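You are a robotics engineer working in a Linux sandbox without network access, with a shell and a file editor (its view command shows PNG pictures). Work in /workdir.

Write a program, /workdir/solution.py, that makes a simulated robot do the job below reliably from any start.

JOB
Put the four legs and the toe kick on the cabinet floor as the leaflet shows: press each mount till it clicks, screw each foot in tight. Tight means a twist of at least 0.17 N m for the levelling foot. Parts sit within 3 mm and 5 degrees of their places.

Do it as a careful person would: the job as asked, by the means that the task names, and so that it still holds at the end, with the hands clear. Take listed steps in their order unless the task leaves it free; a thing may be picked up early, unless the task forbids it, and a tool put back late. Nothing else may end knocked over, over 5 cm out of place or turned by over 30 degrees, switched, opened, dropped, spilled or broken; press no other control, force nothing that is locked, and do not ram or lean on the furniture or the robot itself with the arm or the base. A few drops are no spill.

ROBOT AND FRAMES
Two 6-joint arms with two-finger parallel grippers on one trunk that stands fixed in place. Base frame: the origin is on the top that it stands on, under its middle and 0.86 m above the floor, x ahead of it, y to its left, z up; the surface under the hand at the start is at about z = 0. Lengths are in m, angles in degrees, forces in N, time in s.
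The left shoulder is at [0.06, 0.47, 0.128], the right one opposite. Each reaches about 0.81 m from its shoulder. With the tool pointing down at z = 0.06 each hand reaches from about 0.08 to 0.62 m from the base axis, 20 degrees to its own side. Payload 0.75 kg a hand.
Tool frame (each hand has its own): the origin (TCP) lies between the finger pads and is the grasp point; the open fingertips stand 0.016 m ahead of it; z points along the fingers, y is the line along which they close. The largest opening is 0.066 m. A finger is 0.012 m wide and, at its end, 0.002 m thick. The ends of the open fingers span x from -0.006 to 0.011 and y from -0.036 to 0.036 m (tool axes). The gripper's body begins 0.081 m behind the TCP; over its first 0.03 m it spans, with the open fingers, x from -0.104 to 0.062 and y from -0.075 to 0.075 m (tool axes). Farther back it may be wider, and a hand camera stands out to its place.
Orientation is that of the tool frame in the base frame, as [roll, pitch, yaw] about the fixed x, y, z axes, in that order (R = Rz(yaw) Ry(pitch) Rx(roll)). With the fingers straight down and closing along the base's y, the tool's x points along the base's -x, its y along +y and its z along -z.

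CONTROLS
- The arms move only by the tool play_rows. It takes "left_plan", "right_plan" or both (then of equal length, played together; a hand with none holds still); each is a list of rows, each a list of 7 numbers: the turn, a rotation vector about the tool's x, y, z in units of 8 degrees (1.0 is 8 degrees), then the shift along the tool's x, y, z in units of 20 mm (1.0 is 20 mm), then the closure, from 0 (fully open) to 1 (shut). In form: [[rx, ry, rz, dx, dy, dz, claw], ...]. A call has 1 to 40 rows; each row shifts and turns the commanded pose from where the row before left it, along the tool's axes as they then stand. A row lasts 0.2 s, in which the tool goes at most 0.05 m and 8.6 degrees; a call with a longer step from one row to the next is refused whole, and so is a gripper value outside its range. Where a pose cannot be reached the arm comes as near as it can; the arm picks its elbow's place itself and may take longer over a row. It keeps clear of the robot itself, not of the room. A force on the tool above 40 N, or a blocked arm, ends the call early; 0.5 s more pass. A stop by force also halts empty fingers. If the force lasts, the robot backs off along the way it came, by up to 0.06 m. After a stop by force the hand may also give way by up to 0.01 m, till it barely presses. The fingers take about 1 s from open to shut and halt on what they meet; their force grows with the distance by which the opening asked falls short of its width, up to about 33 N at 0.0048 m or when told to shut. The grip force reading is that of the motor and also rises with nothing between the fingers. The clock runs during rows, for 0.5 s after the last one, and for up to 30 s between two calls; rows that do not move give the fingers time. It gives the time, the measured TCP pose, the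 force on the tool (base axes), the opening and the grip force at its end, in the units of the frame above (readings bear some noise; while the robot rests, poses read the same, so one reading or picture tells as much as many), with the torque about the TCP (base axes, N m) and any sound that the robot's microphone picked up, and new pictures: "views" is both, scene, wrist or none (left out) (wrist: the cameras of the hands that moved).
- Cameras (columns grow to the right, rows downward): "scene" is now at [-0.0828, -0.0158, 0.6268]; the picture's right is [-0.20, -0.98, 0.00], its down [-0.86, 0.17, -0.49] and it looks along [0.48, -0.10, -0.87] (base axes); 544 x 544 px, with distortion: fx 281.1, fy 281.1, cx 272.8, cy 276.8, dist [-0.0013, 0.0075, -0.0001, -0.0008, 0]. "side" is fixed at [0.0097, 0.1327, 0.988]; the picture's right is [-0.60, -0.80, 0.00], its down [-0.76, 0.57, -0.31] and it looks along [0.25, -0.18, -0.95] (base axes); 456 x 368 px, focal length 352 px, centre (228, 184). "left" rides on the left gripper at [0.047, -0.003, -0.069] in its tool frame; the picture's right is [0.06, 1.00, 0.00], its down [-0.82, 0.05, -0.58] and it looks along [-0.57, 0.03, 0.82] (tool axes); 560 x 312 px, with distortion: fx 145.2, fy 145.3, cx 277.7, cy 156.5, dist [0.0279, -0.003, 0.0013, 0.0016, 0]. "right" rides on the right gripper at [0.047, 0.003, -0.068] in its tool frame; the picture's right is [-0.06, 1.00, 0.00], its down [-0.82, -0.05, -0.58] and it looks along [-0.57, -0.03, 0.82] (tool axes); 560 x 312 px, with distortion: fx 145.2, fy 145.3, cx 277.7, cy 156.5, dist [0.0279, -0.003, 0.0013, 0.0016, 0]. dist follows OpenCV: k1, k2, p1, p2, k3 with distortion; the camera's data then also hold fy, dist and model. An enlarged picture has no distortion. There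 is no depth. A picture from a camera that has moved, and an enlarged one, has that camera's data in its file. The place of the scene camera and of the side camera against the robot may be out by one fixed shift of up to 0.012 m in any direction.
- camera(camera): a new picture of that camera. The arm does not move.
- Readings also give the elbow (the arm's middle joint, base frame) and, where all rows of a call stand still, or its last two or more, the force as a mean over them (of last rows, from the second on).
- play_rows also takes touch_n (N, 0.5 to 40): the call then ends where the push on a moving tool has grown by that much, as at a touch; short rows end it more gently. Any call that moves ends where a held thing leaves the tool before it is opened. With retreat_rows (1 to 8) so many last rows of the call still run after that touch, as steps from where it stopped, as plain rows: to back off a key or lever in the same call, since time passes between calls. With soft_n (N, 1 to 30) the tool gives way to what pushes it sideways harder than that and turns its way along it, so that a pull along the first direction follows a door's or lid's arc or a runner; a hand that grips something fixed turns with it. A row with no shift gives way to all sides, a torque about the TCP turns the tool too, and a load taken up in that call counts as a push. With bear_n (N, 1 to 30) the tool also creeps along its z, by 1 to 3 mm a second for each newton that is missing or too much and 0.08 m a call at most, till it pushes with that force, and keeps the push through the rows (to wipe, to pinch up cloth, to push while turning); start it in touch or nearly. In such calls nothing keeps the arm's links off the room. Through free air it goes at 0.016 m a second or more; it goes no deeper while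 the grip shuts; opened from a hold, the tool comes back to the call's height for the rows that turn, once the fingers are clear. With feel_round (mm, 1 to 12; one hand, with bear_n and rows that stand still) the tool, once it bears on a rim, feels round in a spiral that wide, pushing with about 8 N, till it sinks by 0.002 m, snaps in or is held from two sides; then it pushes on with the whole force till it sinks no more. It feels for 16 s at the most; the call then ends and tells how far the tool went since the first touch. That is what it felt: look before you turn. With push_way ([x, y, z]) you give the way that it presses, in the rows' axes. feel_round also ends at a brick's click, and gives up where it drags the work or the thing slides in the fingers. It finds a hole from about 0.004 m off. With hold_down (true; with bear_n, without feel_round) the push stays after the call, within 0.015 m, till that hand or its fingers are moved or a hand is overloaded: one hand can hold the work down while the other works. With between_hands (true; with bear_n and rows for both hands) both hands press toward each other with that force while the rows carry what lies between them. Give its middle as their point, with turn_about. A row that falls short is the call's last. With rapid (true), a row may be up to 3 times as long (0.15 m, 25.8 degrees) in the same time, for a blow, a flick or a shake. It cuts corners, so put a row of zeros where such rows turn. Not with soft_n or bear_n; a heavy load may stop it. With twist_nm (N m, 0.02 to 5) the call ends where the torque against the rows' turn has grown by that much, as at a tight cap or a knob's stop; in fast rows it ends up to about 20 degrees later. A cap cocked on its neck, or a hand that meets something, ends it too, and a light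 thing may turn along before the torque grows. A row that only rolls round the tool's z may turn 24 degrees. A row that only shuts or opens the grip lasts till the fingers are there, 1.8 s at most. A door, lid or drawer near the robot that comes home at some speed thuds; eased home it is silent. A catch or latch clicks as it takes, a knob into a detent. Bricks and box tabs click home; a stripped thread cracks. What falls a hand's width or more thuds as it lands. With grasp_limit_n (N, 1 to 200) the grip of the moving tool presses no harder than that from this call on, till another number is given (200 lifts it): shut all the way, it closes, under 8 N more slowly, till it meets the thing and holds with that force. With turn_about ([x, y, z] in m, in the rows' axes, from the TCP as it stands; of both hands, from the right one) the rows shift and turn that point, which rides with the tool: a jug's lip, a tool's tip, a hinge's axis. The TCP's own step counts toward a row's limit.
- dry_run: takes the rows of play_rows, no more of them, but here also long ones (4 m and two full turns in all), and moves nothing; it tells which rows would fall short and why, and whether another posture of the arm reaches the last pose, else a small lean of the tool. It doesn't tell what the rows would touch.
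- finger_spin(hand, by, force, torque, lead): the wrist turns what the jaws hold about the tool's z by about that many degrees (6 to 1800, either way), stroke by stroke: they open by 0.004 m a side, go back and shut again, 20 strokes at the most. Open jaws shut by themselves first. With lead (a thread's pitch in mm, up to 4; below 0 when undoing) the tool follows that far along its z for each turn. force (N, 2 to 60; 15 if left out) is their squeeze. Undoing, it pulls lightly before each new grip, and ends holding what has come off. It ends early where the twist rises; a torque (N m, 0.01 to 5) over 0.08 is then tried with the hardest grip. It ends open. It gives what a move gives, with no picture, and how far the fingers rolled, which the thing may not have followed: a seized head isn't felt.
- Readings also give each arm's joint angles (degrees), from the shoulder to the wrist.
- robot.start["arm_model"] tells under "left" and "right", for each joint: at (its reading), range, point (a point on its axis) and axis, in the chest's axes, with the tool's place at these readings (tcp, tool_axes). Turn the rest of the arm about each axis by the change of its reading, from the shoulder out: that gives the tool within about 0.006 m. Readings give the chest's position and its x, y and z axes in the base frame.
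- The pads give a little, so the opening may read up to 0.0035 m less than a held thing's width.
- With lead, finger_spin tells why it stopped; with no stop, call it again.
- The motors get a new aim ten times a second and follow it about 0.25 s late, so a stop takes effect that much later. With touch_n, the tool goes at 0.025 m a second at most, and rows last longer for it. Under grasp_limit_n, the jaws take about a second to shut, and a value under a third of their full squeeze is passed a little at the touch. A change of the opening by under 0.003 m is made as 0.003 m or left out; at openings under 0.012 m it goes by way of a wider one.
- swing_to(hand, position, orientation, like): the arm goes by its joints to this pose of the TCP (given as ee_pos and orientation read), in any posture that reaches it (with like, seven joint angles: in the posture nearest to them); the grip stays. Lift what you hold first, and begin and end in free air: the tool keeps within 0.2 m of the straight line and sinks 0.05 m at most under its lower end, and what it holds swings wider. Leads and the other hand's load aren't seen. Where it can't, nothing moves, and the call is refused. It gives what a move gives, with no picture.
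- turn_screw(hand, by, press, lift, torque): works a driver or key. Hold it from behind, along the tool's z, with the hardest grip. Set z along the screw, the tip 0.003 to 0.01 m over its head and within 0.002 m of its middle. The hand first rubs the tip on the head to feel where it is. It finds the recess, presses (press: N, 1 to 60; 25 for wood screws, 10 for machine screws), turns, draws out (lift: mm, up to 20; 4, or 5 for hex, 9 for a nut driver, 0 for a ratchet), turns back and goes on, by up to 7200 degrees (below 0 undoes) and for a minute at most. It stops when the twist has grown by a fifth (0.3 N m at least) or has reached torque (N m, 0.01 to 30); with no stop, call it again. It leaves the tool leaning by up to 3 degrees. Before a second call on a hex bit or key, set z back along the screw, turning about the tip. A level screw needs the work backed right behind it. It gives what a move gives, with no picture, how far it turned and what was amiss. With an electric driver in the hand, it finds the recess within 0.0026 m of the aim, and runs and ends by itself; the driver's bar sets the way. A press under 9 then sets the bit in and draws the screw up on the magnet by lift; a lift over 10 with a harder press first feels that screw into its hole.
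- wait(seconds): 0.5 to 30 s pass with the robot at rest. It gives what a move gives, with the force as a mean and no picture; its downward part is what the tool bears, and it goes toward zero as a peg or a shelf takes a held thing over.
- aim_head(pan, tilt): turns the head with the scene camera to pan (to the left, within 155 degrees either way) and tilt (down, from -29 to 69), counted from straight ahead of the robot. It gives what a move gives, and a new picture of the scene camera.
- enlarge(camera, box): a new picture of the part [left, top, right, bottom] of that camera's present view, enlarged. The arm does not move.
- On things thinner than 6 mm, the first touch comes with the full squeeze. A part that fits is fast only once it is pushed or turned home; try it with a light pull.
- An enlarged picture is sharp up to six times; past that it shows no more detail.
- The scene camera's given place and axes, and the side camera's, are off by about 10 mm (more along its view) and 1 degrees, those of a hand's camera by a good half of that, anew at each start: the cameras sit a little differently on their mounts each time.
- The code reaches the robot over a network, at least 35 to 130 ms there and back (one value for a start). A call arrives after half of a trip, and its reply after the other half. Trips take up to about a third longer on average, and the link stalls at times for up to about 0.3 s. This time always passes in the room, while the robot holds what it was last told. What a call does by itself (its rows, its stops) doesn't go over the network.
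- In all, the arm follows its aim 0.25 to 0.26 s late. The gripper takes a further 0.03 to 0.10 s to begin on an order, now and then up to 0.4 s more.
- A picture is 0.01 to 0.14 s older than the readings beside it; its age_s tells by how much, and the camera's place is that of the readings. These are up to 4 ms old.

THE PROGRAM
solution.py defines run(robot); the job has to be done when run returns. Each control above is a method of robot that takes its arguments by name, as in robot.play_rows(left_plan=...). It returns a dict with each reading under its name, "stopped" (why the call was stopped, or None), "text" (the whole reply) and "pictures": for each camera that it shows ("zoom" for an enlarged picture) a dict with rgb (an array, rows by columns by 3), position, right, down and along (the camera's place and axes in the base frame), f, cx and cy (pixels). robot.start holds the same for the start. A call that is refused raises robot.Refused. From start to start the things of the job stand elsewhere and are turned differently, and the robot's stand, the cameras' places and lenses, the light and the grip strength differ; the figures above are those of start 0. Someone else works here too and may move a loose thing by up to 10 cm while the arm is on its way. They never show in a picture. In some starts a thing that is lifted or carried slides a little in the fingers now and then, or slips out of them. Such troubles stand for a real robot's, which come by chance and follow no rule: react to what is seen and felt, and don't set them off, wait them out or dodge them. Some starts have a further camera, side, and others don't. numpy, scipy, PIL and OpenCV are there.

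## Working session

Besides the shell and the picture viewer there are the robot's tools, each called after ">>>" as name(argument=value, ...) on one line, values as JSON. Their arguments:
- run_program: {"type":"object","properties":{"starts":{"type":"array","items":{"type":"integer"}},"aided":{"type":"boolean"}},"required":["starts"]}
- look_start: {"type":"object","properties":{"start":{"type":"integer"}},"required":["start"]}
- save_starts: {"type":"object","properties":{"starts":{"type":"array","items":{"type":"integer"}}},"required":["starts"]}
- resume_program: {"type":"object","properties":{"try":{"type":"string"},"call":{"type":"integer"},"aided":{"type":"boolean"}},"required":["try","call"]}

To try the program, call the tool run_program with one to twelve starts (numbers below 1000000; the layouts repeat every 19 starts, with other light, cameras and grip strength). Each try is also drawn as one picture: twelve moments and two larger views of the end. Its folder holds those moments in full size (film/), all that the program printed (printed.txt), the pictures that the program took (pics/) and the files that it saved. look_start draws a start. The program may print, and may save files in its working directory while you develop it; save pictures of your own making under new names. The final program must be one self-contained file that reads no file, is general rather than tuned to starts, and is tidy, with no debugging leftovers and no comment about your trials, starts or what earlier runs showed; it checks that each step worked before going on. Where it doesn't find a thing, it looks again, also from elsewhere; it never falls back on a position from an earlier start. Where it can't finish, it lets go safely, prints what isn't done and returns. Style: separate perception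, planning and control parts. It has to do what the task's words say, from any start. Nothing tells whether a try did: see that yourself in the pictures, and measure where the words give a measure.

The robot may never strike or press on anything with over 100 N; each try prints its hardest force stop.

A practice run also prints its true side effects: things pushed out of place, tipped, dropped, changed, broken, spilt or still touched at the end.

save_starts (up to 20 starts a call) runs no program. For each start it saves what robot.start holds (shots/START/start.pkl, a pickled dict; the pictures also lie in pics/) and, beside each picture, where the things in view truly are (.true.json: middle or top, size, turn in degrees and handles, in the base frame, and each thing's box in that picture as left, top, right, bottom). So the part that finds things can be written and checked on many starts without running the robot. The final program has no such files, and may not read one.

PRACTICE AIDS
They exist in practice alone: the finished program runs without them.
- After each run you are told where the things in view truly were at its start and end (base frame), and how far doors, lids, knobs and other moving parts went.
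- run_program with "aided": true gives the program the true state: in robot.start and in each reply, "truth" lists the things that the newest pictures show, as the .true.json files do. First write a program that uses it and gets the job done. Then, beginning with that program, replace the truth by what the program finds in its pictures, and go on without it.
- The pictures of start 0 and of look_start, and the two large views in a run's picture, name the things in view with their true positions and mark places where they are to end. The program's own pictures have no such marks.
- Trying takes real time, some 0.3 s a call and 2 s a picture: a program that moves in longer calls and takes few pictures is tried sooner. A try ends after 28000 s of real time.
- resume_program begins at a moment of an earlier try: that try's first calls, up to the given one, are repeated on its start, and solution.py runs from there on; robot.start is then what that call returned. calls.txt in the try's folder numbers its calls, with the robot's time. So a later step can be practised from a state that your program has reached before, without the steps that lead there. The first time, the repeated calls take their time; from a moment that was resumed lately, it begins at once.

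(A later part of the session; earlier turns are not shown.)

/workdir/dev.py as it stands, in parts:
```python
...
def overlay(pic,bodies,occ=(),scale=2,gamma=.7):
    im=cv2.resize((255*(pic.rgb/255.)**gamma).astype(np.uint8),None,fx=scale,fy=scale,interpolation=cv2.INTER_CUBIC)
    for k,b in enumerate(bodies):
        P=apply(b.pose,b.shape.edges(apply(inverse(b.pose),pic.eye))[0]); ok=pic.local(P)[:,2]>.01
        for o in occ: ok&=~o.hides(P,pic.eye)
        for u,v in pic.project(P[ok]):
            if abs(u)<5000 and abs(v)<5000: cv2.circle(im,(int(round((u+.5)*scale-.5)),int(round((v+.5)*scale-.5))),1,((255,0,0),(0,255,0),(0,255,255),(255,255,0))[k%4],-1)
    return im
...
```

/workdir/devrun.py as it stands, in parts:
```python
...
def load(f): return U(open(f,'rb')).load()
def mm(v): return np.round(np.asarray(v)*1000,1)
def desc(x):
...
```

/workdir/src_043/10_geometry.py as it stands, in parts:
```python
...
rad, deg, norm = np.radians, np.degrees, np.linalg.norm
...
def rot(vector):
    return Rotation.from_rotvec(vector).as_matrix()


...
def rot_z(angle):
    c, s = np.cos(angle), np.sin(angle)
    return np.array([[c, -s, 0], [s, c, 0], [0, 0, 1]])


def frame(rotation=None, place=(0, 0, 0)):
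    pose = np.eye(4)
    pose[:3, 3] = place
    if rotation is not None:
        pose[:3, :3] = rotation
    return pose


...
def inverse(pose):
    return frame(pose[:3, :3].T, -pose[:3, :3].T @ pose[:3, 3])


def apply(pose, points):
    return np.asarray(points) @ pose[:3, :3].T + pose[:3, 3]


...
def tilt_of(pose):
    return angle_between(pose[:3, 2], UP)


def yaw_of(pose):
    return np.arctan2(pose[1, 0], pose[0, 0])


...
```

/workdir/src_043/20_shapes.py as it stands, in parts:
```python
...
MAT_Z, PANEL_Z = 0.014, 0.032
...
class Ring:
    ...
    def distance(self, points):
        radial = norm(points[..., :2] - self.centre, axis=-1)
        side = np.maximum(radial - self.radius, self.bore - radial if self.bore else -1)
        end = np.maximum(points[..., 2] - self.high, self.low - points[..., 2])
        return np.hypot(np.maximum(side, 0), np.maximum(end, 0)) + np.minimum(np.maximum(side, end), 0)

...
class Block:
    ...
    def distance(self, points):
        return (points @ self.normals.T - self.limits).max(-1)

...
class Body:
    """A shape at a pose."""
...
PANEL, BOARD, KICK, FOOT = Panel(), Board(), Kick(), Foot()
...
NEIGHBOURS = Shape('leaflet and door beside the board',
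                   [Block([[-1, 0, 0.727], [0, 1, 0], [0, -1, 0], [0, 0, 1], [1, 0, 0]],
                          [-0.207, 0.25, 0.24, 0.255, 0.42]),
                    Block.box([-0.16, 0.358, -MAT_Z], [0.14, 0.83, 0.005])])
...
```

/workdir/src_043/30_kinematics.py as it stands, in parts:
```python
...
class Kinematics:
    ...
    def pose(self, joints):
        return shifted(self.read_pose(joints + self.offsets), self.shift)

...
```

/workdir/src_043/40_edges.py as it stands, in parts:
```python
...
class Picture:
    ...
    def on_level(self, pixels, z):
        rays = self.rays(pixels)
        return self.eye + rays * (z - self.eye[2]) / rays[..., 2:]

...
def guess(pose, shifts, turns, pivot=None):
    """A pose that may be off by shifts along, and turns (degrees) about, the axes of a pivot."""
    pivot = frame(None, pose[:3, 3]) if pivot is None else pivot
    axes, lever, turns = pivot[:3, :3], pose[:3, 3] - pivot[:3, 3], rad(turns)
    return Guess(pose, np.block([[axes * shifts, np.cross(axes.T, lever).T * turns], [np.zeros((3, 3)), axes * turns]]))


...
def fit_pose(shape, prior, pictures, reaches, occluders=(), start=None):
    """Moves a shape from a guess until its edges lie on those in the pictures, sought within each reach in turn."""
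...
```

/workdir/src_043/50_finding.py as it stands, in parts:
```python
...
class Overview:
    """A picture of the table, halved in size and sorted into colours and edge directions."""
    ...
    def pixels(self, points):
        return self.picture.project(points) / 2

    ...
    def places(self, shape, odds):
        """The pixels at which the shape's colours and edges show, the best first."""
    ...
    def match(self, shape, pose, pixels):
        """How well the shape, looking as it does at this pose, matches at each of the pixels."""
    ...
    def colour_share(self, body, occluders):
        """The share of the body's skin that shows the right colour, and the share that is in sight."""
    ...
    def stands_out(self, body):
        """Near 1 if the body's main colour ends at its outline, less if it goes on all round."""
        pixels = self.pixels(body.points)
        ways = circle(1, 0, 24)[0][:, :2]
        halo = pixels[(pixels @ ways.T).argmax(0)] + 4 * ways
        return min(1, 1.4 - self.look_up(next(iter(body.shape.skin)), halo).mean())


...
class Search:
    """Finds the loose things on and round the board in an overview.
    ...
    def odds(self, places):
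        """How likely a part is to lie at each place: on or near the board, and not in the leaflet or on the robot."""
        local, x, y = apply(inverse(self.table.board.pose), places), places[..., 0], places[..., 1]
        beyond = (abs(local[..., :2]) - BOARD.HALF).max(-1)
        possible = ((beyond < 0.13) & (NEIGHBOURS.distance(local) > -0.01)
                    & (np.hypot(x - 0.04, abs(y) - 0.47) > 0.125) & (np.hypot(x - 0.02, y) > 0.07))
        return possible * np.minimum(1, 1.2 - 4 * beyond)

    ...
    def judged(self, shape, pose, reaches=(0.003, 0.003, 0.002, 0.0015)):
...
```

```bash
cd /workdir && cat src/70_arm.py; cat devrun.py; cat solution_dev.py
```

```text
# ----------------------------------------------------------------------------
# Control: moving an arm
# ----------------------------------------------------------------------------

DEAD_BAND = rad([0.20, 0.62, 0.55, 0.25, 0.12, 0.32])
STIFFNESS = np.array([43.0, 265.0, 227.0, 10.0, 37.0, 10.4])


class Arm:
    """Moves one arm along joint paths and makes up for the friction in its joints."""

    def __init__(self, robot, side):
        self.robot, self.side = robot, side
        self.model = Kinematics(side)
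        self.claw = 0.0
        self.heard = ''
        self.take(robot.start)
        self.forget_aim()
        self.lens = Picture(robot.start['pictures'][side])
        self.model.camera = self.model.given_camera = inverse(self.read_pose) @ self.lens.pose

    def take(self, reply):
        self.reply = reply
        self.heard += str(reply.get('heard', ''))
        turn = Rotation.from_euler('xyz', self.reading('orientation'), degrees=True)
        self.read_pose = frame(turn.as_matrix(), self.reading('ee_pos'))
        sign = SIDES[self.side]
        coarse = rad(self.reading('joint angles'))[[0, 1, 3, 4, 5, 6]] * [sign, 1, 1, sign, 1, sign]
        fine = self.model.read_joints(self.read_pose, coarse[3])
        self.joints = fine if fine is not None and abs(fine - coarse).max() < rad(0.6) else coarse
        return reply

    def reading(self, name):
        return self.reply[f'{self.side}_{name}']

    @property
    def pose(self):
        return self.model.pose(self.joints)

    @property
    def eye(self):
        return self.pose @ self.model.camera

    @property
    def gap(self):
        return self.reading('finger_gap')

    @property
    def push_force(self):
        """How hard the tool pushes down; below zero it pulls."""
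        return self.reading('ft_force')[2]

    @property
    def accuracy(self):
        """How near the tool can be brought to a place: the more the arm is stretched, the less exact it is."""
        return np.interp(norm((self.pose[:3, 3] - self.model.shoulder)[:2]), [0.5, 0.6], [0.001, 0.0025])

    def play(self, rows, **options):
        return self.take(self.robot.play_rows(**{f'{self.side}_plan': rows}, **options))

    def rows(self, aims):
        """Rows that lead the command through the given joint aims."""
        rows, last = [], self.model.read_pose(self.aim)
        for aim in aims:
            pose = self.model.read_pose(aim)
            turn, shift = rotvec(last[:3, :3].T @ pose[:3, :3]), pose[:3, 3] - last[:3, 3]
            count = int(max(1, np.ceil(norm(shift) / 0.048), np.ceil(deg(norm(turn)) / 8.4)))
            for k in range(count):
                local = (last[:3, :3] @ rot(turn * k / count)).T @ shift
                rows.append([float(x) for x in (*deg(turn) / 8 / count, *local / 0.02 / count, self.claw)])
            last = pose
        return rows

    def command(self, aims, **options):
        """Plays joint aims; tells whether they were played to the end."""
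        rows = self.rows(aims)
        for first in range(0, len(rows), 40):
            reply = self.play(rows[first:first + 40], **options)
            if reply['stopped'] or any('out of reach' in key for key in reply):
                self.forget_aim()
                return False
        self.aim = aims[-1].copy()
        return True

    def forget_aim(self):
        self.aim, self.heading = self.joints.copy(), np.zeros(6)

    def follow(self, path, **options):
        """Follows a joint path, each joint's aim leading by its dead band."""
        aims, turned_at = [], self.joints.copy()
        lead = self.aim - self.joints - DEAD_BAND * self.heading
        for joints in path:
            travel = joints - turned_at
            moved = (abs(travel) > rad(0.12)) | (travel * self.heading > 0)
            self.heading = np.where(moved, np.sign(travel), self.heading)
            turned_at = np.where(moved, joints, turned_at)
            aims.append(joints + lead + DEAD_BAND * self.heading)
        return self.command(aims + aims[-1:], **options)

    def sweep(self, goal, bump=0.0):
        """Goes to a posture by an arc of the joints."""
        way = norm(self.model.read_pose(goal)[:3, 3] - self.read_pose[:3, 3]) + 0.7 * bump
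        count = int(np.ceil(1.5 * max(way / 0.033, deg(abs(goal - self.joints).max()) / 8, 0.5)))
        arrived = self.follow(arc(self.joints, goal, bump, count + (way > 0.01)))
        if arrived and way > 0.05:
            self.aim = self.joints + DEAD_BAND * self.heading
        return arrived

    def line(self, goal, speed=0.01, **options):
        """Goes straight to a pose, speed metres a row."""
        start = self.pose
        twist = difference(goal, start)
        count = int(np.ceil(max(norm(twist[:3]) / speed, deg(norm(twist[3:])) / 5, 1)))
        path = [self.model.joints(twisted(start, twist * (k + 1) / count)) for k in range(count)]
        if any(joints is None for joints in path):
            return False
        return self.follow(path, **options)

    def settle(self, goal, way, tolerance, tries=5):
        """Nudges the joints until the tool is at the pose, less exactly along the way; returns the miss."""
        for left in range(tries, -1, -1):
            miss = difference(goal, self.pose)
            shift = miss[:3] - np.clip(miss[:3] @ unit(way), -0.0012, 0.0012) * unit(way)
            askew = deg(norm(miss[3:])) > max(0.9, 900 * tolerance)
            if not left or norm(shift) < tolerance and not askew:
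                break
            joints = self.model.joints(goal)
            error = joints - self.joints if askew and joints is not None else self.shift_error(shift)
            heading = np.where(abs(error) > rad(0.03), np.sign(error), 0)
            slack = abs(heading - self.heading) * heading * DEAD_BAND * 0.6
            self.heading = np.where(heading != 0, heading, self.heading)
            aim = self.aim + slack + error * abs(heading)
            if not self.command([aim, aim]):
                break
        return norm(shift)

    def approach(self, goal, way, steps, tolerance):
        """Comes to a pose from the offset way in steps, each correcting the one before; tells whether it got there."""
        for share in np.linspace(1, 0, steps + 1)[1:]:
            pose = shifted(goal, share * way)
            if not self.line(pose) or norm(pose[:3, 3] - self.pose[:3, 3]) > 0.005 + 4 * self.accuracy:
                return False
        return self.settle(goal, way, tolerance) < 0.002 + 1.3 * tolerance

    def jacobian(self):
        here = self.pose
        return np.column_stack([difference(self.model.pose(self.joints + 1e-4 * step), here) / 1e-4
                                for step in np.eye(6)])

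    def shift_error(self, shift):
        """The turns of the three big joints that shift the tool."""
        jacobian = self.jacobian()[:3, :3]
        return np.r_[np.linalg.solve(jacobian.T @ jacobian + 1e-4 * np.eye(3), jacobian.T @ shift), 0, 0, 0]

    def give(self, force):
        """How far each joint's aim has to lie beyond its place for the tool to exert the force."""
        return self.jacobian()[:3].T @ force / STIFFNESS

    def push(self, force):
        aims = [self.aim + self.give(force) * share for share in (0.25, 0.5, 0.75, 1, 1)]
        return self.command(aims)

    def press(self, goal, most, done=lambda: False, pivot=None):
        """Goes straight down toward a pose and pushes harder, up to a force, for as long as it is held up.

        With a pivot, it twists to and fro about the upright through that point when it is held up short of the pose."""
        rate = np.linalg.lstsq(self.jacobian(), -np.r_[UP, 0, 0, 0], rcond=0.01)[0]
        heading = np.where(abs(rate) > 0.4, np.sign(rate), self.heading)
        lead = self.aim - self.joints + DEAD_BAND * (heading - self.heading)
        self.heading, force, drift, twist, pose = heading, 0.0, np.zeros(3), rad(7), goal
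        step = np.clip(most / 7, 2.5, 4)
        while force <= most + 6 and not done():
            miss = pose[:3, 3] - self.pose[:3, 3]
            drift = np.clip(drift + 0.5 * miss * [1, 1, 0], -0.003, 0.003)
            joints = self.model.joints(shifted(pose, drift - (miss[2] + 0.003) * UP))
            if joints is None or miss[2] > 0.004 or norm(miss[:2]) > 0.008:
                break
            if not self.command([joints + lead + self.give(-force * UP)] * 2):
                break
            progress = pose[2, 3] - self.pose[2, 3] - miss[2]
            if progress > 0.0045:
                force = max(0, force - step)
            elif progress < 0.0012:
                if self.push_force > most:
                    break
                force += step
                if pivot is not None and force > 18 and miss[2] < -0.0015:
                    twist = -twist
                    pose = frame(rot_z(twist), pivot) @ shifted(goal, -pivot)

    def pull(self, force, rise):
        """Pulls straight up for as long as the tool creeps that way; tells whether it has risen that far."""
        start, heights, effort = self.pose, [0.0], force
        while heights[-1] < rise:
            joints = self.model.joints(raised(start, heights[-1]))
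            if joints is None or len(heights) > 4 and heights[-1] < heights[-4] + 0.0005:
                return False
            self.command([joints + self.give(effort * UP)] * 2)
            self.take(self.robot.wait(seconds=10))
            heights.append(self.pose[2, 3] - start[2, 3])
            effort = np.clip(effort + 0.7 * (force + self.push_force), force, 2 * force)
        return True

    def wriggle(self, goal):
        """Sinks to a pose in small circles and turns, so that a close fit finds its way."""
        height, path = self.pose[2, 3] - goal[2, 3], []
        for share in np.linspace(0, 1, 38):
            size, angle = min(1, 8 * share, 8 * (1 - share)), 10 * np.pi * share
            path.append(self.model.joints(twisted(goal, np.array([
                0.0013 * size * np.cos(angle), 0.0013 * size * np.sin(angle), height * (1 - share),
                0, 0, rad(0.6) * size * np.sin(0.6 * angle)]))))
        if all(joints is not None for joints in path):
            self.follow(path)

    def relax(self):
        """Takes the load off the tool."""
        self.command([(self.aim + self.joints) / 2, self.joints])
        self.heading = np.zeros(6)

    def roll(self, angle, step=23.0, **options):
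        """Turns the wrist by an angle in degrees; tells whether it got to the end."""
        count = int(np.ceil(abs(angle) / step + 1e-6))
        rows = [[0, 0, float(angle / count / 8), 0, 0, 0, self.claw]] * count + [[0, 0, 0, 0, 0, 0, self.claw]]
        if self.play(rows, **options)['stopped']:
            self.forget_aim()
            return False
        self.aim[5] += rad(angle)
        self.heading[5] = np.sign(angle)
        return True

    def set_opening(self, opening):
        """Sets the opening that the fingers take during the next move."""
        self.claw = float(np.clip(1 - opening / FULL_GAP, 0, 1))

    def grip(self, opening):
        self.set_opening(opening)
        if self.play([[0, 0, 0, 0, 0, 0, self.claw]])['stopped']:
            self.forget_aim()

    def holds(self, shape):
        return self.claw == 1 and -0.0055 < self.gap - FITTINGS[shape].width < 0.003


"""dev wrapper: logging, overlays, checkpoints. solution.py = 'from devrun import run'"""
import sys,os,time,pickle,glob,shutil,traceback,io,re
import core
from core import *
from dev import overlay
np.set_printoptions(suppress=True,precision=1,linewidth=250)
SHAPES={'PANEL':PANEL,'BOARD':BOARD,'KICK':KICK,'MOUNT':MOUNT,'TUBE':TUBE,'FOOT':FOOT,'NEIGHBOURS':NEIGHBOURS,'ROOM':ROOM}
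class S: n=0; t=0; truth=None; f=None; depth=0; robot=None; job=None; stop=None
def log(*a):
    if S.f: print('%4d %6.1f'%(S.n,S.t),'  '*S.depth+' '.join(str(x) for x in a),file=S.f,flush=True)
class Proxy:
    def __init__(s,r): s.r=r; s.Refused=r.Refused; s.start=r.start
    def __getattr__(s,name):
        def call(**k):
            try: reply=getattr(s.r,name)(**k)
            except s.r.Refused as e: log('REFUSED',name,e); raise
            S.n+=1; S.t=reply.get('time',S.t)
            if reply.get('truth'): S.truth=reply['truth']
            return reply
        return call
class P(pickle.Pickler):
    def persistent_id(s,o):
        for k,v in SHAPES.items():
            if o is v: return k
        if isinstance(o,Proxy): return 'robot'
        if S.robot is not None and o is S.robot.Refused: return 'refused'
    def reducer_override(s,o):
        if isinstance(o,Picture): return (mkpic,(cv2.imencode('.png',o.rgb)[1],o.focal,o.centre,o.pose))
        return NotImplemented
def mkpic(png,f,c,pose): return Picture(dict(rgb=cv2.imdecode(png,1),f=f,cx=c[0]+.5,cy=c[1]+.5),pose)
class U(pickle.Unpickler):
    def persistent_load(s,k): return S.robot if k=='robot' else (S.robot and S.robot.Refused) if k=='refused' else SHAPES[k]
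def dump(o,f): 
    with open(f,'wb') as h: P(h).dump(o)
def load(f): return U(open(f,'rb')).load()
def mm(v): return np.round(np.asarray(v)*1000,1)
def desc(x):
    if isinstance(x,Arm): return x.side
    if isinstance(x,Seat): return '%s%d'%(x.shape.name,x.hole)
    if isinstance(x,Shape): return x.name
    if isinstance(x,Body): return '%s@%s/%d°'%(x.shape.name,mm(x.place).round(),tilt_of(x.pose))
    if isinstance(x,Move): return 'Move(%.1f %s %s %s %s)'%(x.cost,x.side,desc(x.pose),x.opening and round(x.opening*1000),desc(x.aim))
    if isinstance(x,np.ndarray) and x.shape==(4,4): return '%s/%d°/%d'%(mm(x[:3,3]),180-tilt_of(x),deg(yaw_of(x)))
    if isinstance(x,(list,tuple)): return '['+' '.join(desc(y) for y in x)+']'
    if isinstance(x,float): return '%.4g'%x
    if isinstance(x,np.ndarray): return str(np.round(x,3).tolist())
    return '' if callable(x) else str(x)
def wrap(cls,name,after=None):
    f=getattr(cls,name)
    def g(s,*a,**k):
        log(name,*[desc(x) for x in a],k or ''); S.depth+=1; t=time.process_time()
        try: r=f(s,*a,**k)
        except Trouble as e: log('!! TROUBLE',e); raise
        finally: S.depth-=1
        if after: after(s,r,time.process_time()-t,*a)
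        return r
    setattr(cls,name,g)
def truth_of(shape,pose):
    if not S.truth: return ''
    c=apply(pose,[0,.0145,0] if shape is KICK else [0,0,-.009] if shape is PANEL else [0,0,0])
    L=[t for t in S.truth if shape.name in t['name']]
    if not L: return ''
    t=min(L,key=lambda t:norm(c-t['centre'])); return 'TRUE %s tilt %s yaw %s err %s'%(mm(t['centre']),t['tilt'],t['yaw'],mm(c-t['centre']))
_locate=core.locate
def locate(shape,guesses,pictures,occluders,tries,*a):
    t=time.process_time(); fit=_locate(shape,guesses,pictures,occluders,tries,*a); pose,share=fit[:2]; g=guesses[0].pose; d=difference(pose,g); who=sys._getframe(1).f_code.co_name.replace('look_','')
    log('  LOC',who,shape.name,'share %.2f/%d'%fit[1:],'at',mm(pose[:3,3]),'tilt %.1f'%tilt_of(pose),'d',mm(d[:3]),'%.1f°'%angle_between(pose[:3,2],g[:3,2]),'cpu %.1f'%(time.process_time()-t),truth_of(shape,pose))
    tag='ov/%04d_%s'%(S.n,shape.name.split()[-1])
    if who not in('calibrate','lacks','panel_in'): dump(dict(shape=shape,guesses=guesses,pictures=pictures,who=who,occluders=[b for b in occluders],tries=tries,more=a,pose=pose,share=share,truth=S.truth),tag+'.pkl')
    return fit
_hunt=core.hunt
def hunt(shape,poses,pictures,occluders):
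    t=time.process_time(); fit=_hunt(shape,poses,pictures,occluders); pose=fit.pose
    log('  HUNT',shape.name,'share %.2f/%d'%fit[1:],'at',mm(pose[:3,3]),'tilt %.1f'%tilt_of(pose),'d',mm(pose[:3,3]-poses[0][:3,3]),'cpu %.1f'%(time.process_time()-t),truth_of(shape,pose))
    dump(dict(shape=shape,guesses=poses,pictures=pictures,who='hunt',occluders=list(occluders),pose=pose,share=fit.share,truth=S.truth),'ov/%04d_%s.pkl'%(S.n,shape.name)); return fit
def install():
    core.locate=locate; core.hunt=hunt
    for n in 'take_stock calibrate pick straighten work_loose line_up deliver set_down insert check_seat press_home twist_home grip_placed screw_in shift_panel back_off leave let_go close_in withdraw'.split():
        if hasattr(Job,n): wrap(Job,n)
    for n in 'pick put from_above stroke end_view'.split():
        f=getattr(Planner,n)
        def g(s,*a,f=f,n=n):
            t=time.process_time(); r=f(s,*a); log('  plan',n,desc(r),'cpu %.1f'%(time.process_time()-t)); return r
        setattr(Planner,n,g)
    for n in 'press relax push pull grip approach wriggle'.split(): wrap(Arm,n)
    play=Arm.play
    def p(s,rows,**o):
        r=play(s,rows,**o); T=s.pose
        log('  .',s.side[0],len(rows),mm(T[:3,3]),'%.1f°'%(180-tilt_of(T)),'q6 %.0f'%deg(s.joints[5]),'F',np.array(s.reading('ft_force')),'tz',s.reading('wrist_torque')[2],'gap %.1f'%(s.gap*1000),r['stopped'] or '',r.get('heard','') or '',*[k for k in r if 'out of reach' in k]); return r
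    Arm.play=p
    cal=Kinematics.calibrate
    def c(s,sg):
        m=cal(s,sg); log('CAL miss',mm(m),'off',deg(s.offsets),'shift',mm(s.shift),'cam',mm(s.camera[:3,3])); return m
    Kinematics.calibrate=c
    srun=Search.run
    def sr(s,exp):
        t=time.process_time(); f=srun(s,exp); log('SEARCH cpu %.1f'%(time.process_time()-t),'panel',desc(s.table.panel.pose),truth_of(PANEL,s.table.panel.pose))
        for b in f: log('   ',desc(b),'q %.2f'%getattr(b,'quality',-1),truth_of(b.shape,b.pose))
        cv2.imwrite('ov/%04d_survey.jpg'%S.n,overlay(s.picture,f+s.known+s.table.grounds[:2],scale=1,gamma=.8)[...,::-1]); dump(dict(picture=s.picture,table=s.table,expected=exp,truth=S.truth),'ov/%04d_survey.pkl'%S.n); return f
    Search.run=sr
    lk=Overview.lacks
    def lacks(s,body,things):
        others=[t for t in things if not t.same(body)]; fit=fit_pose(body.shape,guess(body.pose,.002,2),[s.picture],(.003,.002,.0015),others)
        r=lk(s,body,things); log('   SEAT',desc(body),'share %.2f'%fit.share,'colour %.2f sight %.2f'%s.colour_share(Body(body.shape,fit.pose),others),'LACKS'*int(r)); return r
    Overview.lacks=lacks
    nx=Job.next_step
    def n(s,shape):
        log('== STEP',shape.name,'home',len(s.table.home),'placed',len(s.table.placed))
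        R={h:a.reply for h,a in s.arms.items()}
        for a in s.arms.values(): a.reply={k:v for k,v in a.reply.items() if k not in('pictures',)}
        dump(dict(job=s,n=S.n,t=S.t,shape=shape),'ck/%04d.pkl'%S.n)
        if S.stop and S.stop(s,shape): raise KeyboardInterrupt
        return nx(s,shape)
    Job.next_step=n
def run(robot,stop=None):
    os.makedirs('ov',exist_ok=True); os.makedirs('ck',exist_ok=True); shutil.copy('/workdir/core.py','core_used.py')
    S.f=open('log.txt','w'); S.robot=Proxy(robot); S.stop=stop; install(); S.t=robot.start['time']
    try:
        if S.t<.01: job=Job(S.robot)
        else:
            k=os.getcwd().split('_')[-1]; job=None
            for f in sorted(glob.glob('/workdir/runs/*_%s/log.txt'%k),reverse=True):
                for l in open(f):
                    if '== STEP' in l and -.16<S.t-float(l.split()[1])<.9 and job is None:
                        D=load(os.path.dirname(f)+'/ck/%04d.pkl'%int(l.split()[0]))
                        if all(norm(np.array(a.reading('ee_pos'))-robot.start[h+'_ee_pos'])<.03 for h,a in D['job'].arms.items()): job=D['job']; S.n=D['n']; log('resumed from',f,[mm(np.array(a.reading('ee_pos'))-robot.start[h+'_ee_pos']) for h,a in job.arms.items()])
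            job.failures=Trouble,robot.Refused; job.fumbles=0
        S.job=job; job.run()
    except KeyboardInterrupt: print('dev stop')
    except Exception: log(traceback.format_exc()); print(traceback.format_exc()[-600:])
    log('END cpu %.0f'%time.process_time())
import sys; sys.path.insert(0,'/workdir')
import devrun
def run(robot): devrun.run(robot,lambda j,s: devrun.S.t>2300)
```

```bash
cd /workdir && export OMP_NUM_THREADS=1; cat > t36.py <<'E'
import devrun,glob,sys
from devrun import *
for r,n in (('034_start25',445),('039_start94',489),('042_start48',479)):
    fs=[f for f in sorted(glob.glob('runs/%s/ov/*_survey.pkl'%r)) if int(f[-15:-11])>=n]
    D=load(fs[0]); print(fs[0])
    for t in D['truth']:
        if 'kick' in t['name'] or 'panel' in t['name'] or 'leaflet' in t['name']: print('  ',{k:v for k,v in t.items() if k not in('box',)})
    T=D['table']; print('  board',desc(T.board.pose),'panel',desc(T.panel.pose))
E
python t36.py; ls runs | grep -E "start(25|94|48)$"; for r in $(ls runs | grep -E "start(25|94)$"); do echo $r; tail -4 runs/$r/printed.txt | tr '\n' ';'; echo; done
```

```text
runs/034_start25/ov/0445_survey.pkl
   {'name': 'cabinet floor panel', 'centre': [0.278, 0.008, 0.023], 'size': [0.28, 0.24, 0.018], 'yaw': -91.0, 'tilt': 0, 'foot_top_z': [0.014, 0.032]}
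   {'name': 'toe kick', 'centre': [0.433, 0.004, 0.035], 'size': [0.28, 0.057, 0.08], 'yaw': -92.0, 'tilt': 46, 'foot_top_z': [-0.014, 0.083]}
  board [309.7   9.7  14. ]/179°/-1 panel [266.5  12.7  32. ]/179°/-91
runs/039_start94/ov/0489_survey.pkl
   {'name': 'cabinet floor panel', 'centre': [0.327, 0.053, 0.023], 'size': [0.28, 0.24, 0.018], 'yaw': -84.0, 'tilt': 0, 'foot_top_z': [0.014, 0.032]}
   {'name': 'toe kick', 'centre': [0.492, 0.071, 0.035], 'size': [0.28, 0.057, 0.08], 'yaw': -87.0, 'tilt': 48, 'foot_top_z': [-0.013, 0.083]}
  board [370.8  94.4  13.9]/179°/0 panel [317.7  75.3  32. ]/179°/-84
runs/042_start48/ov/0479_survey.pkl
   {'name': 'cabinet floor panel', 'centre': [0.272, 0.06, 0.023], 'size': [0.28, 0.24, 0.018], 'yaw': 91.0, 'tilt': 0, 'foot_top_z': [0.014, 0.032]}
   {'name': 'toe kick', 'centre': [0.56, 0.062, 0.061], 'size': [0.28, 0.057, 0.08], 'yaw': -91.0, 'tilt': 75, 'foot_top_z': [0.022, 0.101]}
  board [407.3  44.2  14.2]/179°/0 panel [295.8  45.2  32. ]/179°/91
034_start25
035_start25
036_start25
039_start94
042_start48
042_start94
034_start25
mount: done;tube: done;toe kick: 1 not fitted;foot: 4 not fitted;
035_start25
    job.failures=Trouble,robot.Refused; job.fumbles=0;    ^^^^^^^^^^^^;AttributeError: 'NoneType' object has no attribute 'failures' and no __dict__ for setting new attributes;;
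036_start25
dev stop;
039_start94
mount: done;tube: done;toe kick: 1 not fitted;foot: 4 not fitted;
042_start94
mount: done;tube: done;toe kick: done;foot: done;
```

```bash
cd /workdir && ls runs/042_start48/ov | sed -n '/047[0-9]/,$p' | head -40; python - <<'E'
from PIL import Image
import glob
a=Image.open('/workdir/runs/042_start48/ov/0479_survey.jpg'); print(a.size)
E
cp runs/042_start48/ov/0479_survey.jpg view/s48.jpg
```

```text
0479_survey.jpg
0479_survey.pkl
0488_survey.jpg
0488_survey.pkl
0497_survey.jpg
0497_survey.pkl
0506_survey.jpg
0506_survey.pkl
0515_survey.jpg
0515_survey.pkl
0524_survey.jpg
0524_survey.pkl
0527_kick.pkl
0527_panel.pkl
0539_survey.jpg
0539_survey.pkl
0548_survey.jpg
0548_survey.pkl
0557_survey.jpg
0557_survey.pkl
0567_survey.jpg
0567_survey.pkl
0577_survey.jpg
0577_survey.pkl
0588_survey.jpg
0588_survey.pkl
0598_survey.jpg
0598_survey.pkl
0608_survey.jpg
0608_survey.pkl
0618_survey.jpg
0618_survey.pkl
0628_survey.jpg
0628_survey.pkl
0639_survey.jpg
0639_survey.pkl
0649_survey.jpg
0649_survey.pkl
(1772, 739)
```

View /workdir/runs/042_start48/ov/0479_survey.jpg

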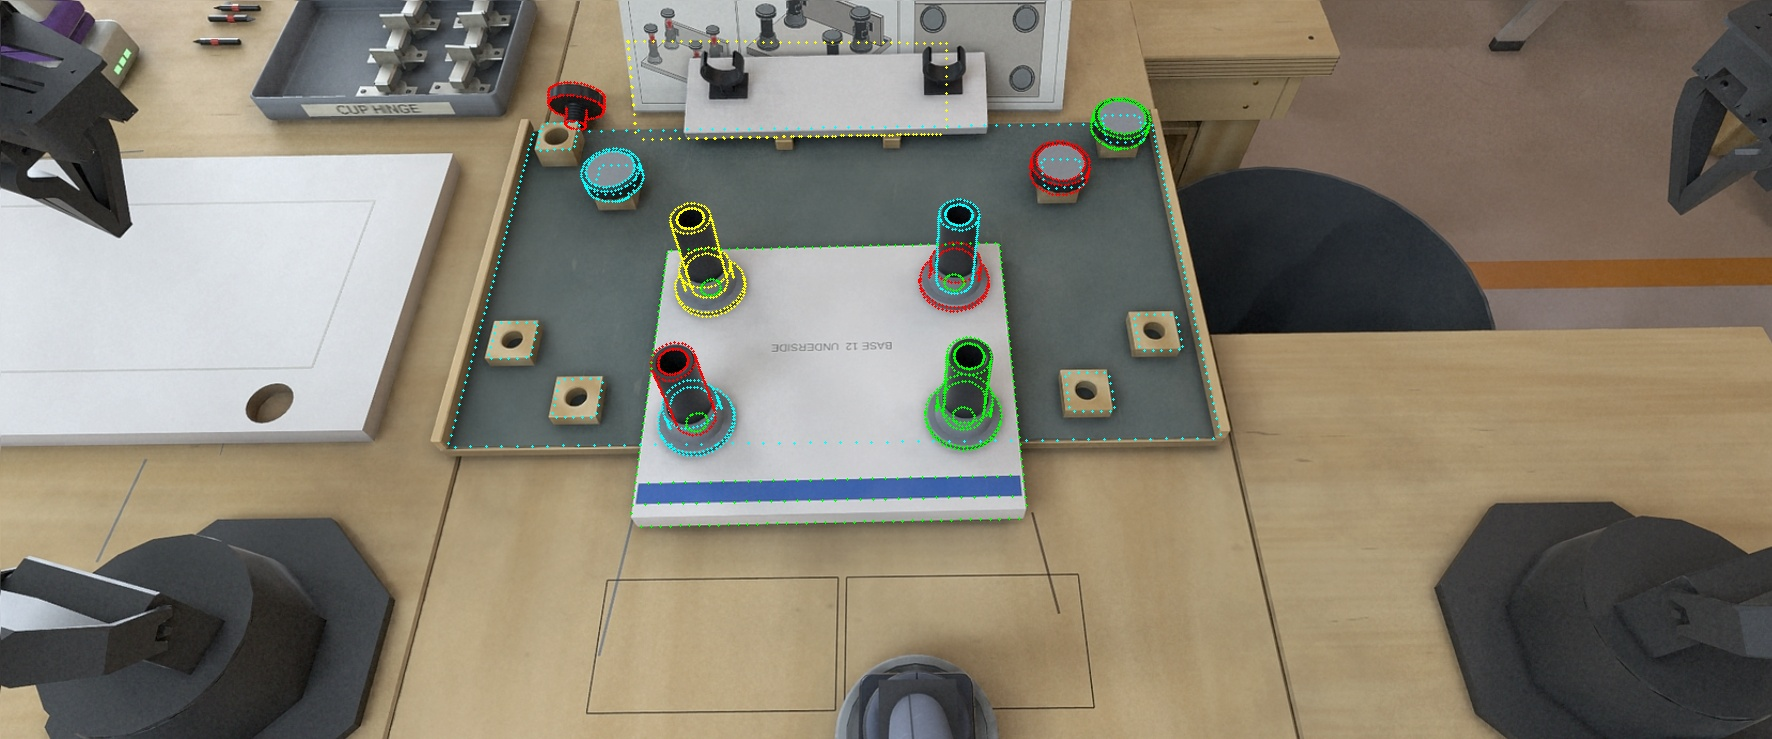

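```bash
cd /workdir
cat src/40_edges.py | sed -n 75,185p; cat all8.sh; cat ed.py; sed -n 1,60p t11.py
```

```text
                        for tile in tiles for u, v in ((0, 0), tile.size - 1)])
    centre, size = -corners.min(0), np.ptp(corners, axis=0).astype(int)

    def resampled(picture, values, border):
        scale = focal / picture.focal
        warp = np.c_[scale * np.eye(2), centre - scale * picture.centre]
        return cv2.warpAffine(values, warp, tuple(int(n) for n in size), borderMode=border)

    coarse = resampled(wide, wide.rgb.astype(np.float32), cv2.BORDER_REPLICATE)
    total, weights = coarse * 1e-4, np.full(coarse.shape[:2], 1e-4, np.float32)
    for tile in tiles:
        fine = resampled(tile, tile.rgb.astype(np.float32), cv2.BORDER_REPLICATE)
        ramps = [np.minimum(np.arange(n), np.arange(n)[::-1]).clip(0, 20) / 20 for n in tile.size[::-1]]
        weight = resampled(tile, np.outer(*ramps).astype(np.float32), cv2.BORDER_CONSTANT)
        fair = (weight > 0.5) & (fine.max(2) < 240) & (coarse.min(2) > 25) & (fine.min(2) > 25)
        gain = np.median(coarse[fair] / fine[fair], 0) if fair.sum() > 100 else 1
        total += fine * gain * weight[..., None]
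        weights += weight
    rgb = (total / weights[..., None]).clip(0, 255).astype(np.uint8)
    return Picture({'rgb': rgb, 'f': focal, 'cx': centre[0] + 0.5, 'cy': centre[1] + 0.5}, wide.pose)


TRUST = 0.1
Guess = namedtuple('Guess', 'pose spread')
Fit = namedtuple('Fit', 'pose share count')


def guess(pose, shifts, turns, pivot=None):
    """A pose that may be off by shifts along, and turns (degrees) about, the axes of a pivot."""
    pivot = frame(None, pose[:3, 3]) if pivot is None else pivot
    axes, lever, turns = pivot[:3, :3], pose[:3, 3] - pivot[:3, 3], rad(turns)
    return Guess(pose, np.block([[axes * shifts, np.cross(axes.T, lever).T * turns], [np.zeros((3, 3)), axes * turns]]))


def find_edges(shape, pose, picture, reach, occluders):
    """Pairs the edge points of a shape that are in sight with edges of the picture, within a reach in metres.

    Signs of less than one are only hints for a wide search."""
    points, tangents, signs = shape.edges(apply(inverse(pose), picture.eye))
    signs = signs if reach > 0.002 else np.trunc(signs)
    world = apply(pose, points)
    seen = picture.holds(picture.project(world)) & (picture.local(world)[:, 2] > 0.02)
    seen[seen] = ~hidden(world[seen], picture.eye, occluders)
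    if seen.sum() < 3:
        return None
    world, tangents = world[seen], tangents[seen] @ pose[:3, :3].T
    scale = picture.focal / np.median(picture.local(world)[:, 2])
    pixels, across, strength = picture.edges_near(
        world, tangents, signs[seen], int(np.clip(reach * scale, 2, 60)), np.clip(0.0012 * scale, 1.5, 4))
    breadth = norm(np.cross(tangents, unit(world - picture.eye)), axis=1)
    return picture, points[seen], pixels, across, breadth, np.clip((strength - 1.6) / 3, 0, 1), max(0.25 * reach * scale, 0.35)


def fit_pose(shape, prior, pictures, reaches, occluders=(), start=None):
    """Moves a shape from a guess until its edges lie on those in the pictures, sought within each reach in turn."""
    pose, firmness = prior.pose if start is None else start, np.linalg.inv(prior.spread @ prior.spread.T)
    for reach in reaches:
        matches = list(filter(None, (find_edges(shape, pose, picture, reach, occluders) for picture in pictures)))
        if not matches:
            return Fit(prior.pose, 0.0, 0)
        for _ in range(4):
            normal, pull = firmness, -firmness @ difference(pose, prior.pose)
            count = sought = 0
            for picture, points, pixels, across, breadth, weight, sigma in matches:
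                world = apply(pose, points)
                local = picture.local(world)
                miss = ((picture.project(world) - pixels) * across).sum(1) / sigma
                gradient = np.c_[across, -(across * local[:, :2]).sum(1) / local[:, 2]]
                gradient = gradient @ picture.pose[:3, :3].T * picture.focal / (local[:, 2:] * sigma)
                jacobian = np.c_[gradient, np.cross(world - pose[:3, 3], gradient)]
                trust = TRUST * breadth * weight / (1 + (miss / 1.5) ** 2) ** 2
                normal = normal + jacobian.T @ (jacobian * trust[:, None])
                pull = pull - jacobian.T @ (trust * miss)
                count, sought = count + breadth @ ((abs(miss) < 2.5) & (weight > 0.3)), sought + breadth.sum()
            pose = twisted(pose, np.linalg.solve(normal, pull))
    return Fit(pose, count / sought, count)


def locate(shape, guesses, pictures, occluders, tries, reaches=(0.005, 0.003, 0.0015, 0.0008)):
    """The best of several fits that begin scattered round the guesses."""
    occluders = [body for body in occluders if any(
        body.hides(apply(guesses[0].pose, shape.points), picture.eye).any() for picture in pictures)]
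    scatter = np.random.default_rng(0).normal(size=(tries, 6))
    scatter[0] = 0
    best, best_merit = Fit(guesses[0].pose, 0.0, 0), 0
    for k, draw in enumerate(scatter):
        for prior in guesses:
            fit = fit_pose(shape, prior, pictures, reaches, occluders, twisted(prior.pose, prior.spread @ draw))
            surprise = norm(np.linalg.solve(prior.spread, difference(fit.pose, prior.pose)))
            merit = fit.share * fit.count ** 0.5 * np.exp(-0.004 * surprise ** 2)
            if merit > best_merit:
                best, best_merit = fit, merit
        if best.share > 0.92 - 0.015 * k:
            break
    return best


def hunt(shape, poses, pictures, occluders):
    """The best fit to be found from rough poses: round after round, the best few are shaken and fitted again."""
    random, fits = np.random.default_rng(0), []
    for k in range(10):
        fits += [fit_pose(shape, guess(pose, 0.012, 20), pictures, (0.008, 0.005, 0.003, 0.0015, 0.0008), occluders)
                 for pose in poses]
        fits.sort(key=lambda fit: -fit.share * fit.count ** 0.5)
        if fits[0].share > 0.9 - 0.03 * k:
            break
        poses = [twisted(fits[rank].pose, random.normal(size=6) * np.repeat([0.005, 0.25], 3))
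                 for rank in (0, 0, 1, 2, 4, 7, 11, 16) for _ in range(4)]
    return fits[0]


export OMP_NUM_THREADS=1; python build.py && (python t8.py 0 1 2 3 4 5 6 7 8 > a1.txt & python t8.py 9 10 11 12 13 14 15 16 17 18 > a2.txt; wait; cat a1.txt a2.txt)
def sub(f,a,b):
    import glob
    f=glob.glob('/workdir/src/%s*'%f)[0] if len(f)==2 else f
    s=open(f).read(); assert s.count(a)==1,(f,a,s.count(a)); open(f,'w').write(s.replace(a,b))
def between(f,a,b,new):
    import glob
    f=glob.glob('/workdir/src/%s*'%f)[0] if len(f)==2 else f
    s=open(f).read(); assert s.count(a)==1,(a,s.count(a)); i=s.index(a); j=s.index(b,i+1) if b else len(s); open(f,'w').write(s[:i]+new+s[j:])
from dev import *
import core,time,sys
SH={s.name:s for s in FITTINGS}
st=pickle.load(open('shots/0/start.pkl','rb'))
class R:
    start=st
    class Refused(Exception): pass
class FArm(Arm):
    def __init__(s,side):
        Arm.__init__(s,R,side); s.g=.066; s.job=None; s.dist=0
    @property
    def gap(s):
        h=s.job.table.held.get(s.side)
        return FITTINGS[h.shape].width-.001 if h else FULL_GAP*(1-s.claw)
    def command(s,aims,**o):
        s.aim=aims[-1].copy(); return True
    def follow(s,path,**o):
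        s.dist+=len(path)*.2+.7
        s.joints=path[-1].copy(); s.read_pose=s.model.read_pose(s.joints); s.aim=s.joints.copy(); return True
    def settle(s,goal,*a): return 0
    def press(s,goal,most,*a):
        if most!=30: s.follow([s.model.joints(goal)])
        s.heard+='snap'
    def relax(s): pass
    def wriggle(s,g): pass
    def push(s,f): pass
    push_force=0
    def roll(s,angle,*a,**o):
        s.joints[5]+=rad(angle); return 'twist_nm' not in o
    def grip(s,o): s.set_opening(o)
    def holds(s,shape): return True
class FEyes:
    def __getattr__(s,n): return lambda *a,**k: True
class FJob(Job):
    def __init__(s,k):
        s.failures=Trouble,R.Refused; s.fumbles=0; s.attempt=Move(); s.arms={h:FArm(h) for h in SIDES}; s.table=t=Table(); s.eyes=FEyes(); s.planner=Planner(t,s.arms); s.calibrated=set(SIDES)
        for a in s.arms.values(): a.job=s
        Tp,B,L=pickle.load(open('lay/%d.pkl'%k,'rb')); t.panel=Body(PANEL,Tp); t.board=Body(BOARD,B); t.loose=[Body(SH[n],p) for n,p in L]
        s.log=[]
        print(k,'views',[len(list(s.planner.panel_views(h))) for h in SIDES],'shift',s.planner.panel_shift())
    def pick(s,b,seats):
        t0=time.process_time(); m=s.planner.pick(b,seats); dt=time.process_time()-t0
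        s.log.append('%s:%s%.1f/%d°(%.1fs)'%(b[0].shape.name[:1 if b[0].shape is not KICK else 5] if b else '-',m.side and m.side[0],m.cost,180-tilt_of(m.pose) if m.side else 0,dt))
        Job.pick(s,b,seats)
    def set_down(s,a,m):
        s.log.append('DOWN%d°'%tilt_of(m.pose@s.table.held[a.side].pose)); Job.set_down(s,a,m)
    def insert(s,a,m):
        s.log.append('>%d/%d°'%(m.aim.hole,180-tilt_of(m.pose))); Job.insert(s,a,m)
    def screw_in(s,seat):
        side,f,n=s.planner.stroke(seat); s.log.append('S%s%d'%(side[0],n)); Job.screw_in(s,seat)
    def shift_panel(s):
        s.log.append('SHIFT'); Job.shift_panel(s)
if __name__=='__main__':
  for k in [int(x) for x in sys.argv[1:]]:
    t0=time.process_time(); j=FJob(k)
    import io,contextlib
    b=io.StringIO()
    with contextlib.redirect_stdout(b): j.run()
    out=[l for l in b.getvalue().splitlines() if not l.endswith('done')]
    print('  ',' '.join(j.log)); print('   cpu %.0f move %.0f'%(time.process_time()-t0,sum(a.dist for a in j.arms.values())),out[:2],out[-3:] if len(out)>2 else '',flush=True)
```

```bash
cd /workdir && export OMP_NUM_THREADS=1; cat > t37.py <<'E'
import devrun,glob,sys,time
from devrun import *
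from dev import overlay
D=load('runs/042_start48/ov/0479_survey.pkl'); T=D['table']; pic=D['picture']
ov=Overview(pic); s=Search(ov,T)
off=T.panel.place-np.array([.272,.06,.032])
R=rot_z(rad(-91))@rot([rad(-75),0,0]); c=np.array([.56,.062,.061])+off
true=frame(R,c-R@[0,.0145,0]); print('true',mm(true[:3,3]))
f=fit_pose(KICK,guess(true,.004,3),[pic],(.003,.002,.0015),[]); print('fit',mm(f.pose[:3,3]),tilt_of(f.pose),f.share,f.count)
b=s.judged(KICK,true); print('judged',desc(b),b.quality,ov.colour_share(b,[]),ov.colour_share(Body(KICK,f.pose),[]),ov.stands_out(b),s.odds(b.place),s.odds(true[:3,3]))
print('true px',ov.pixels(true[:3,3]),'match',ov.match(KICK,true,np.array([np.rint(ov.pixels(true[:3,3])).astype(int)])))
P=ov.places(KICK,s.odds); print([tuple(p) for p in P[:12]])
print('odds at ground',s.odds(pic.on_level(2*ov.pixels(true[:3,3]),MAT_Z+.01)), NEIGHBOURS.distance(apply(inverse(T.board.pose),apply(true,KICK.points))).min())
im=overlay(pic,[Body(KICK,f.pose),b],scale=1,gamma=.8)[:250,550:1150]
cv2.imwrite('view/k.png',cv2.resize(im,None,fx=2,fy=2)[...,::-1])
E
python t37.py
```

```text
true [580.   47.3  75. ]
fit [581.7  48.3  73.6] 74.65085938783375 0.5597568328943551 128.06788601485738
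judged toe kick@[590.  50.  67.]/74° 0.590555764360104 (np.float32(0.9964177), np.float64(1.0)) (np.float32(0.9963796), np.float64(1.0)) 1 1.0 1.0
true px [418.  36.] match [0.9]
[(np.int64(400), np.int64(42)), (np.int64(440), np.int64(44)), (np.int64(384), np.int64(50)), (np.int64(420), np.int64(50)), (np.int64(370), np.int64(42)), (np.int64(290), np.int64(40)), (np.int64(460), np.int64(50)), (np.int64(160), np.int64(154)), (np.int64(214), np.int64(38)), (np.int64(418), np.int64(64)), (np.int64(468), np.int64(38)), (np.int64(234), np.int64(40))]
odds at ground 0.0 0.0020718422199812736
```

```bash
cd /workdir && export OMP_NUM_THREADS=1; python - <<'E'
from dev import *
for k in range(19):
    Tp,B,L=pickle.load(open('lay/%d.pkl'%k,'rb'))
    K=[p for n,p in L if 'kick' in n][0]; l=inverse(B)@K; P=inverse(B)@Tp
    print(k,'kick board-face mid',np.round(apply(l,[0,.037,0])*1000),'yaw %.0f tilt %.0f'%(deg(yaw_of(l)),tilt_of(l)),'| board',np.round(B[:2,3]*1000),'%.0f'%deg(yaw_of(B)),'| panel',np.round(P[:2,3]*1000),'%.0f'%deg(yaw_of(P)))
E
ls runs/043_start200/pics | head -5; ls runs/042_start41/ov | grep survey
```

```text
0 kick board-face mid [151.  -1.  40.] yaw -90 tilt 1 | board [333. -88.] -0 | panel [-42.  -2.] -90
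1 kick board-face mid [153.  -4.  41.] yaw -90 tilt 2 | board [332. -37.] 0 | panel [-93.   8.] 180
2 kick board-face mid [151.  -2.  40.] yaw -90 tilt 1 | board [384. -38.] 0 | panel [-43.  -2.] -90
3 kick board-face mid [151.   2.  40.] yaw -90 tilt 1 | board [333.  58.] -0 | panel [-42.   2.] -90
4 kick board-face mid [150.   2.  40.] yaw -90 tilt 1 | board [334.   9.] -0 | panel [-43.   1.] -90
5 kick board-face mid [150.  -1.  40.] yaw -90 tilt 1 | board [325.  16.] -2 | panel [-97.   3.] 83
6 kick board-face mid [151.   1.  40.] yaw -90 tilt 1 | board [321.   5.] -2 | panel [-43.   2.] -90
7 kick board-face mid [150.  -3.  41.] yaw -90 tilt 2 | board [388.  17.] -2 | panel [-43.  -2.] -90
8 kick board-face mid [151.   2.  40.] yaw -90 tilt 1 | board [325.  57.] -1 | panel [-42.   2.] -90
9 kick board-face mid [150.   1.  41.] yaw -90 tilt 1 | board [384.  59.] 0 | panel [-168.  -31.] 178
10 kick board-face mid [150.   2.  41.] yaw -90 tilt 2 | board [383.  58.] -0 | panel [-110.    2.] 90
11 kick board-face mid [151.   2.  40.] yaw -90 tilt 1 | board [333.  58.] -0 | panel [-42.   2.] -90
12 kick board-face mid [151.  -2.  41.] yaw -90 tilt 2 | board [329.  15.] -1 | panel [-42.  -2.] -90
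13 kick board-face mid [102.  11.  40.] yaw 89 tilt 1 | board [334.   8.] 0 | panel [-43.   2.] -90
14 kick board-face mid [151.  -2.  40.] yaw -90 tilt 1 | board [337.  11.] -0 | panel [-42.  -2.] -90
15 kick board-face mid [151.  -2.  40.] yaw -90 tilt 1 | board [333. -38.] -0 | panel [-42.  -2.] -90
16 kick board-face mid [151.  -2.  41.] yaw -90 tilt 1 | board [365.  40.] -1 | panel [-42.  -2.] -90
17 kick board-face mid [150.  -2.  40.] yaw -90 tilt 2 | board [384. -88.] 0 | panel [-43.  -2.] -90
18 kick board-face mid [151.   2.  40.] yaw -90 tilt 2 | board [380.  69.] 1 | panel [-42.   2.] -90
000_left.json
000_left.png
000_right.json
000_right.png
000_scene.json
0011_survey.jpg
0011_survey.pkl
0210_survey.jpg
0210_survey.pkl
0399_survey.jpg
0399_survey.pkl
0459_survey.jpg
0459_survey.pkl
0797_survey.jpg
0797_survey.pkl
0821_survey.jpg
0821_survey.pkl
0937_survey.jpg
0937_survey.pkl
```

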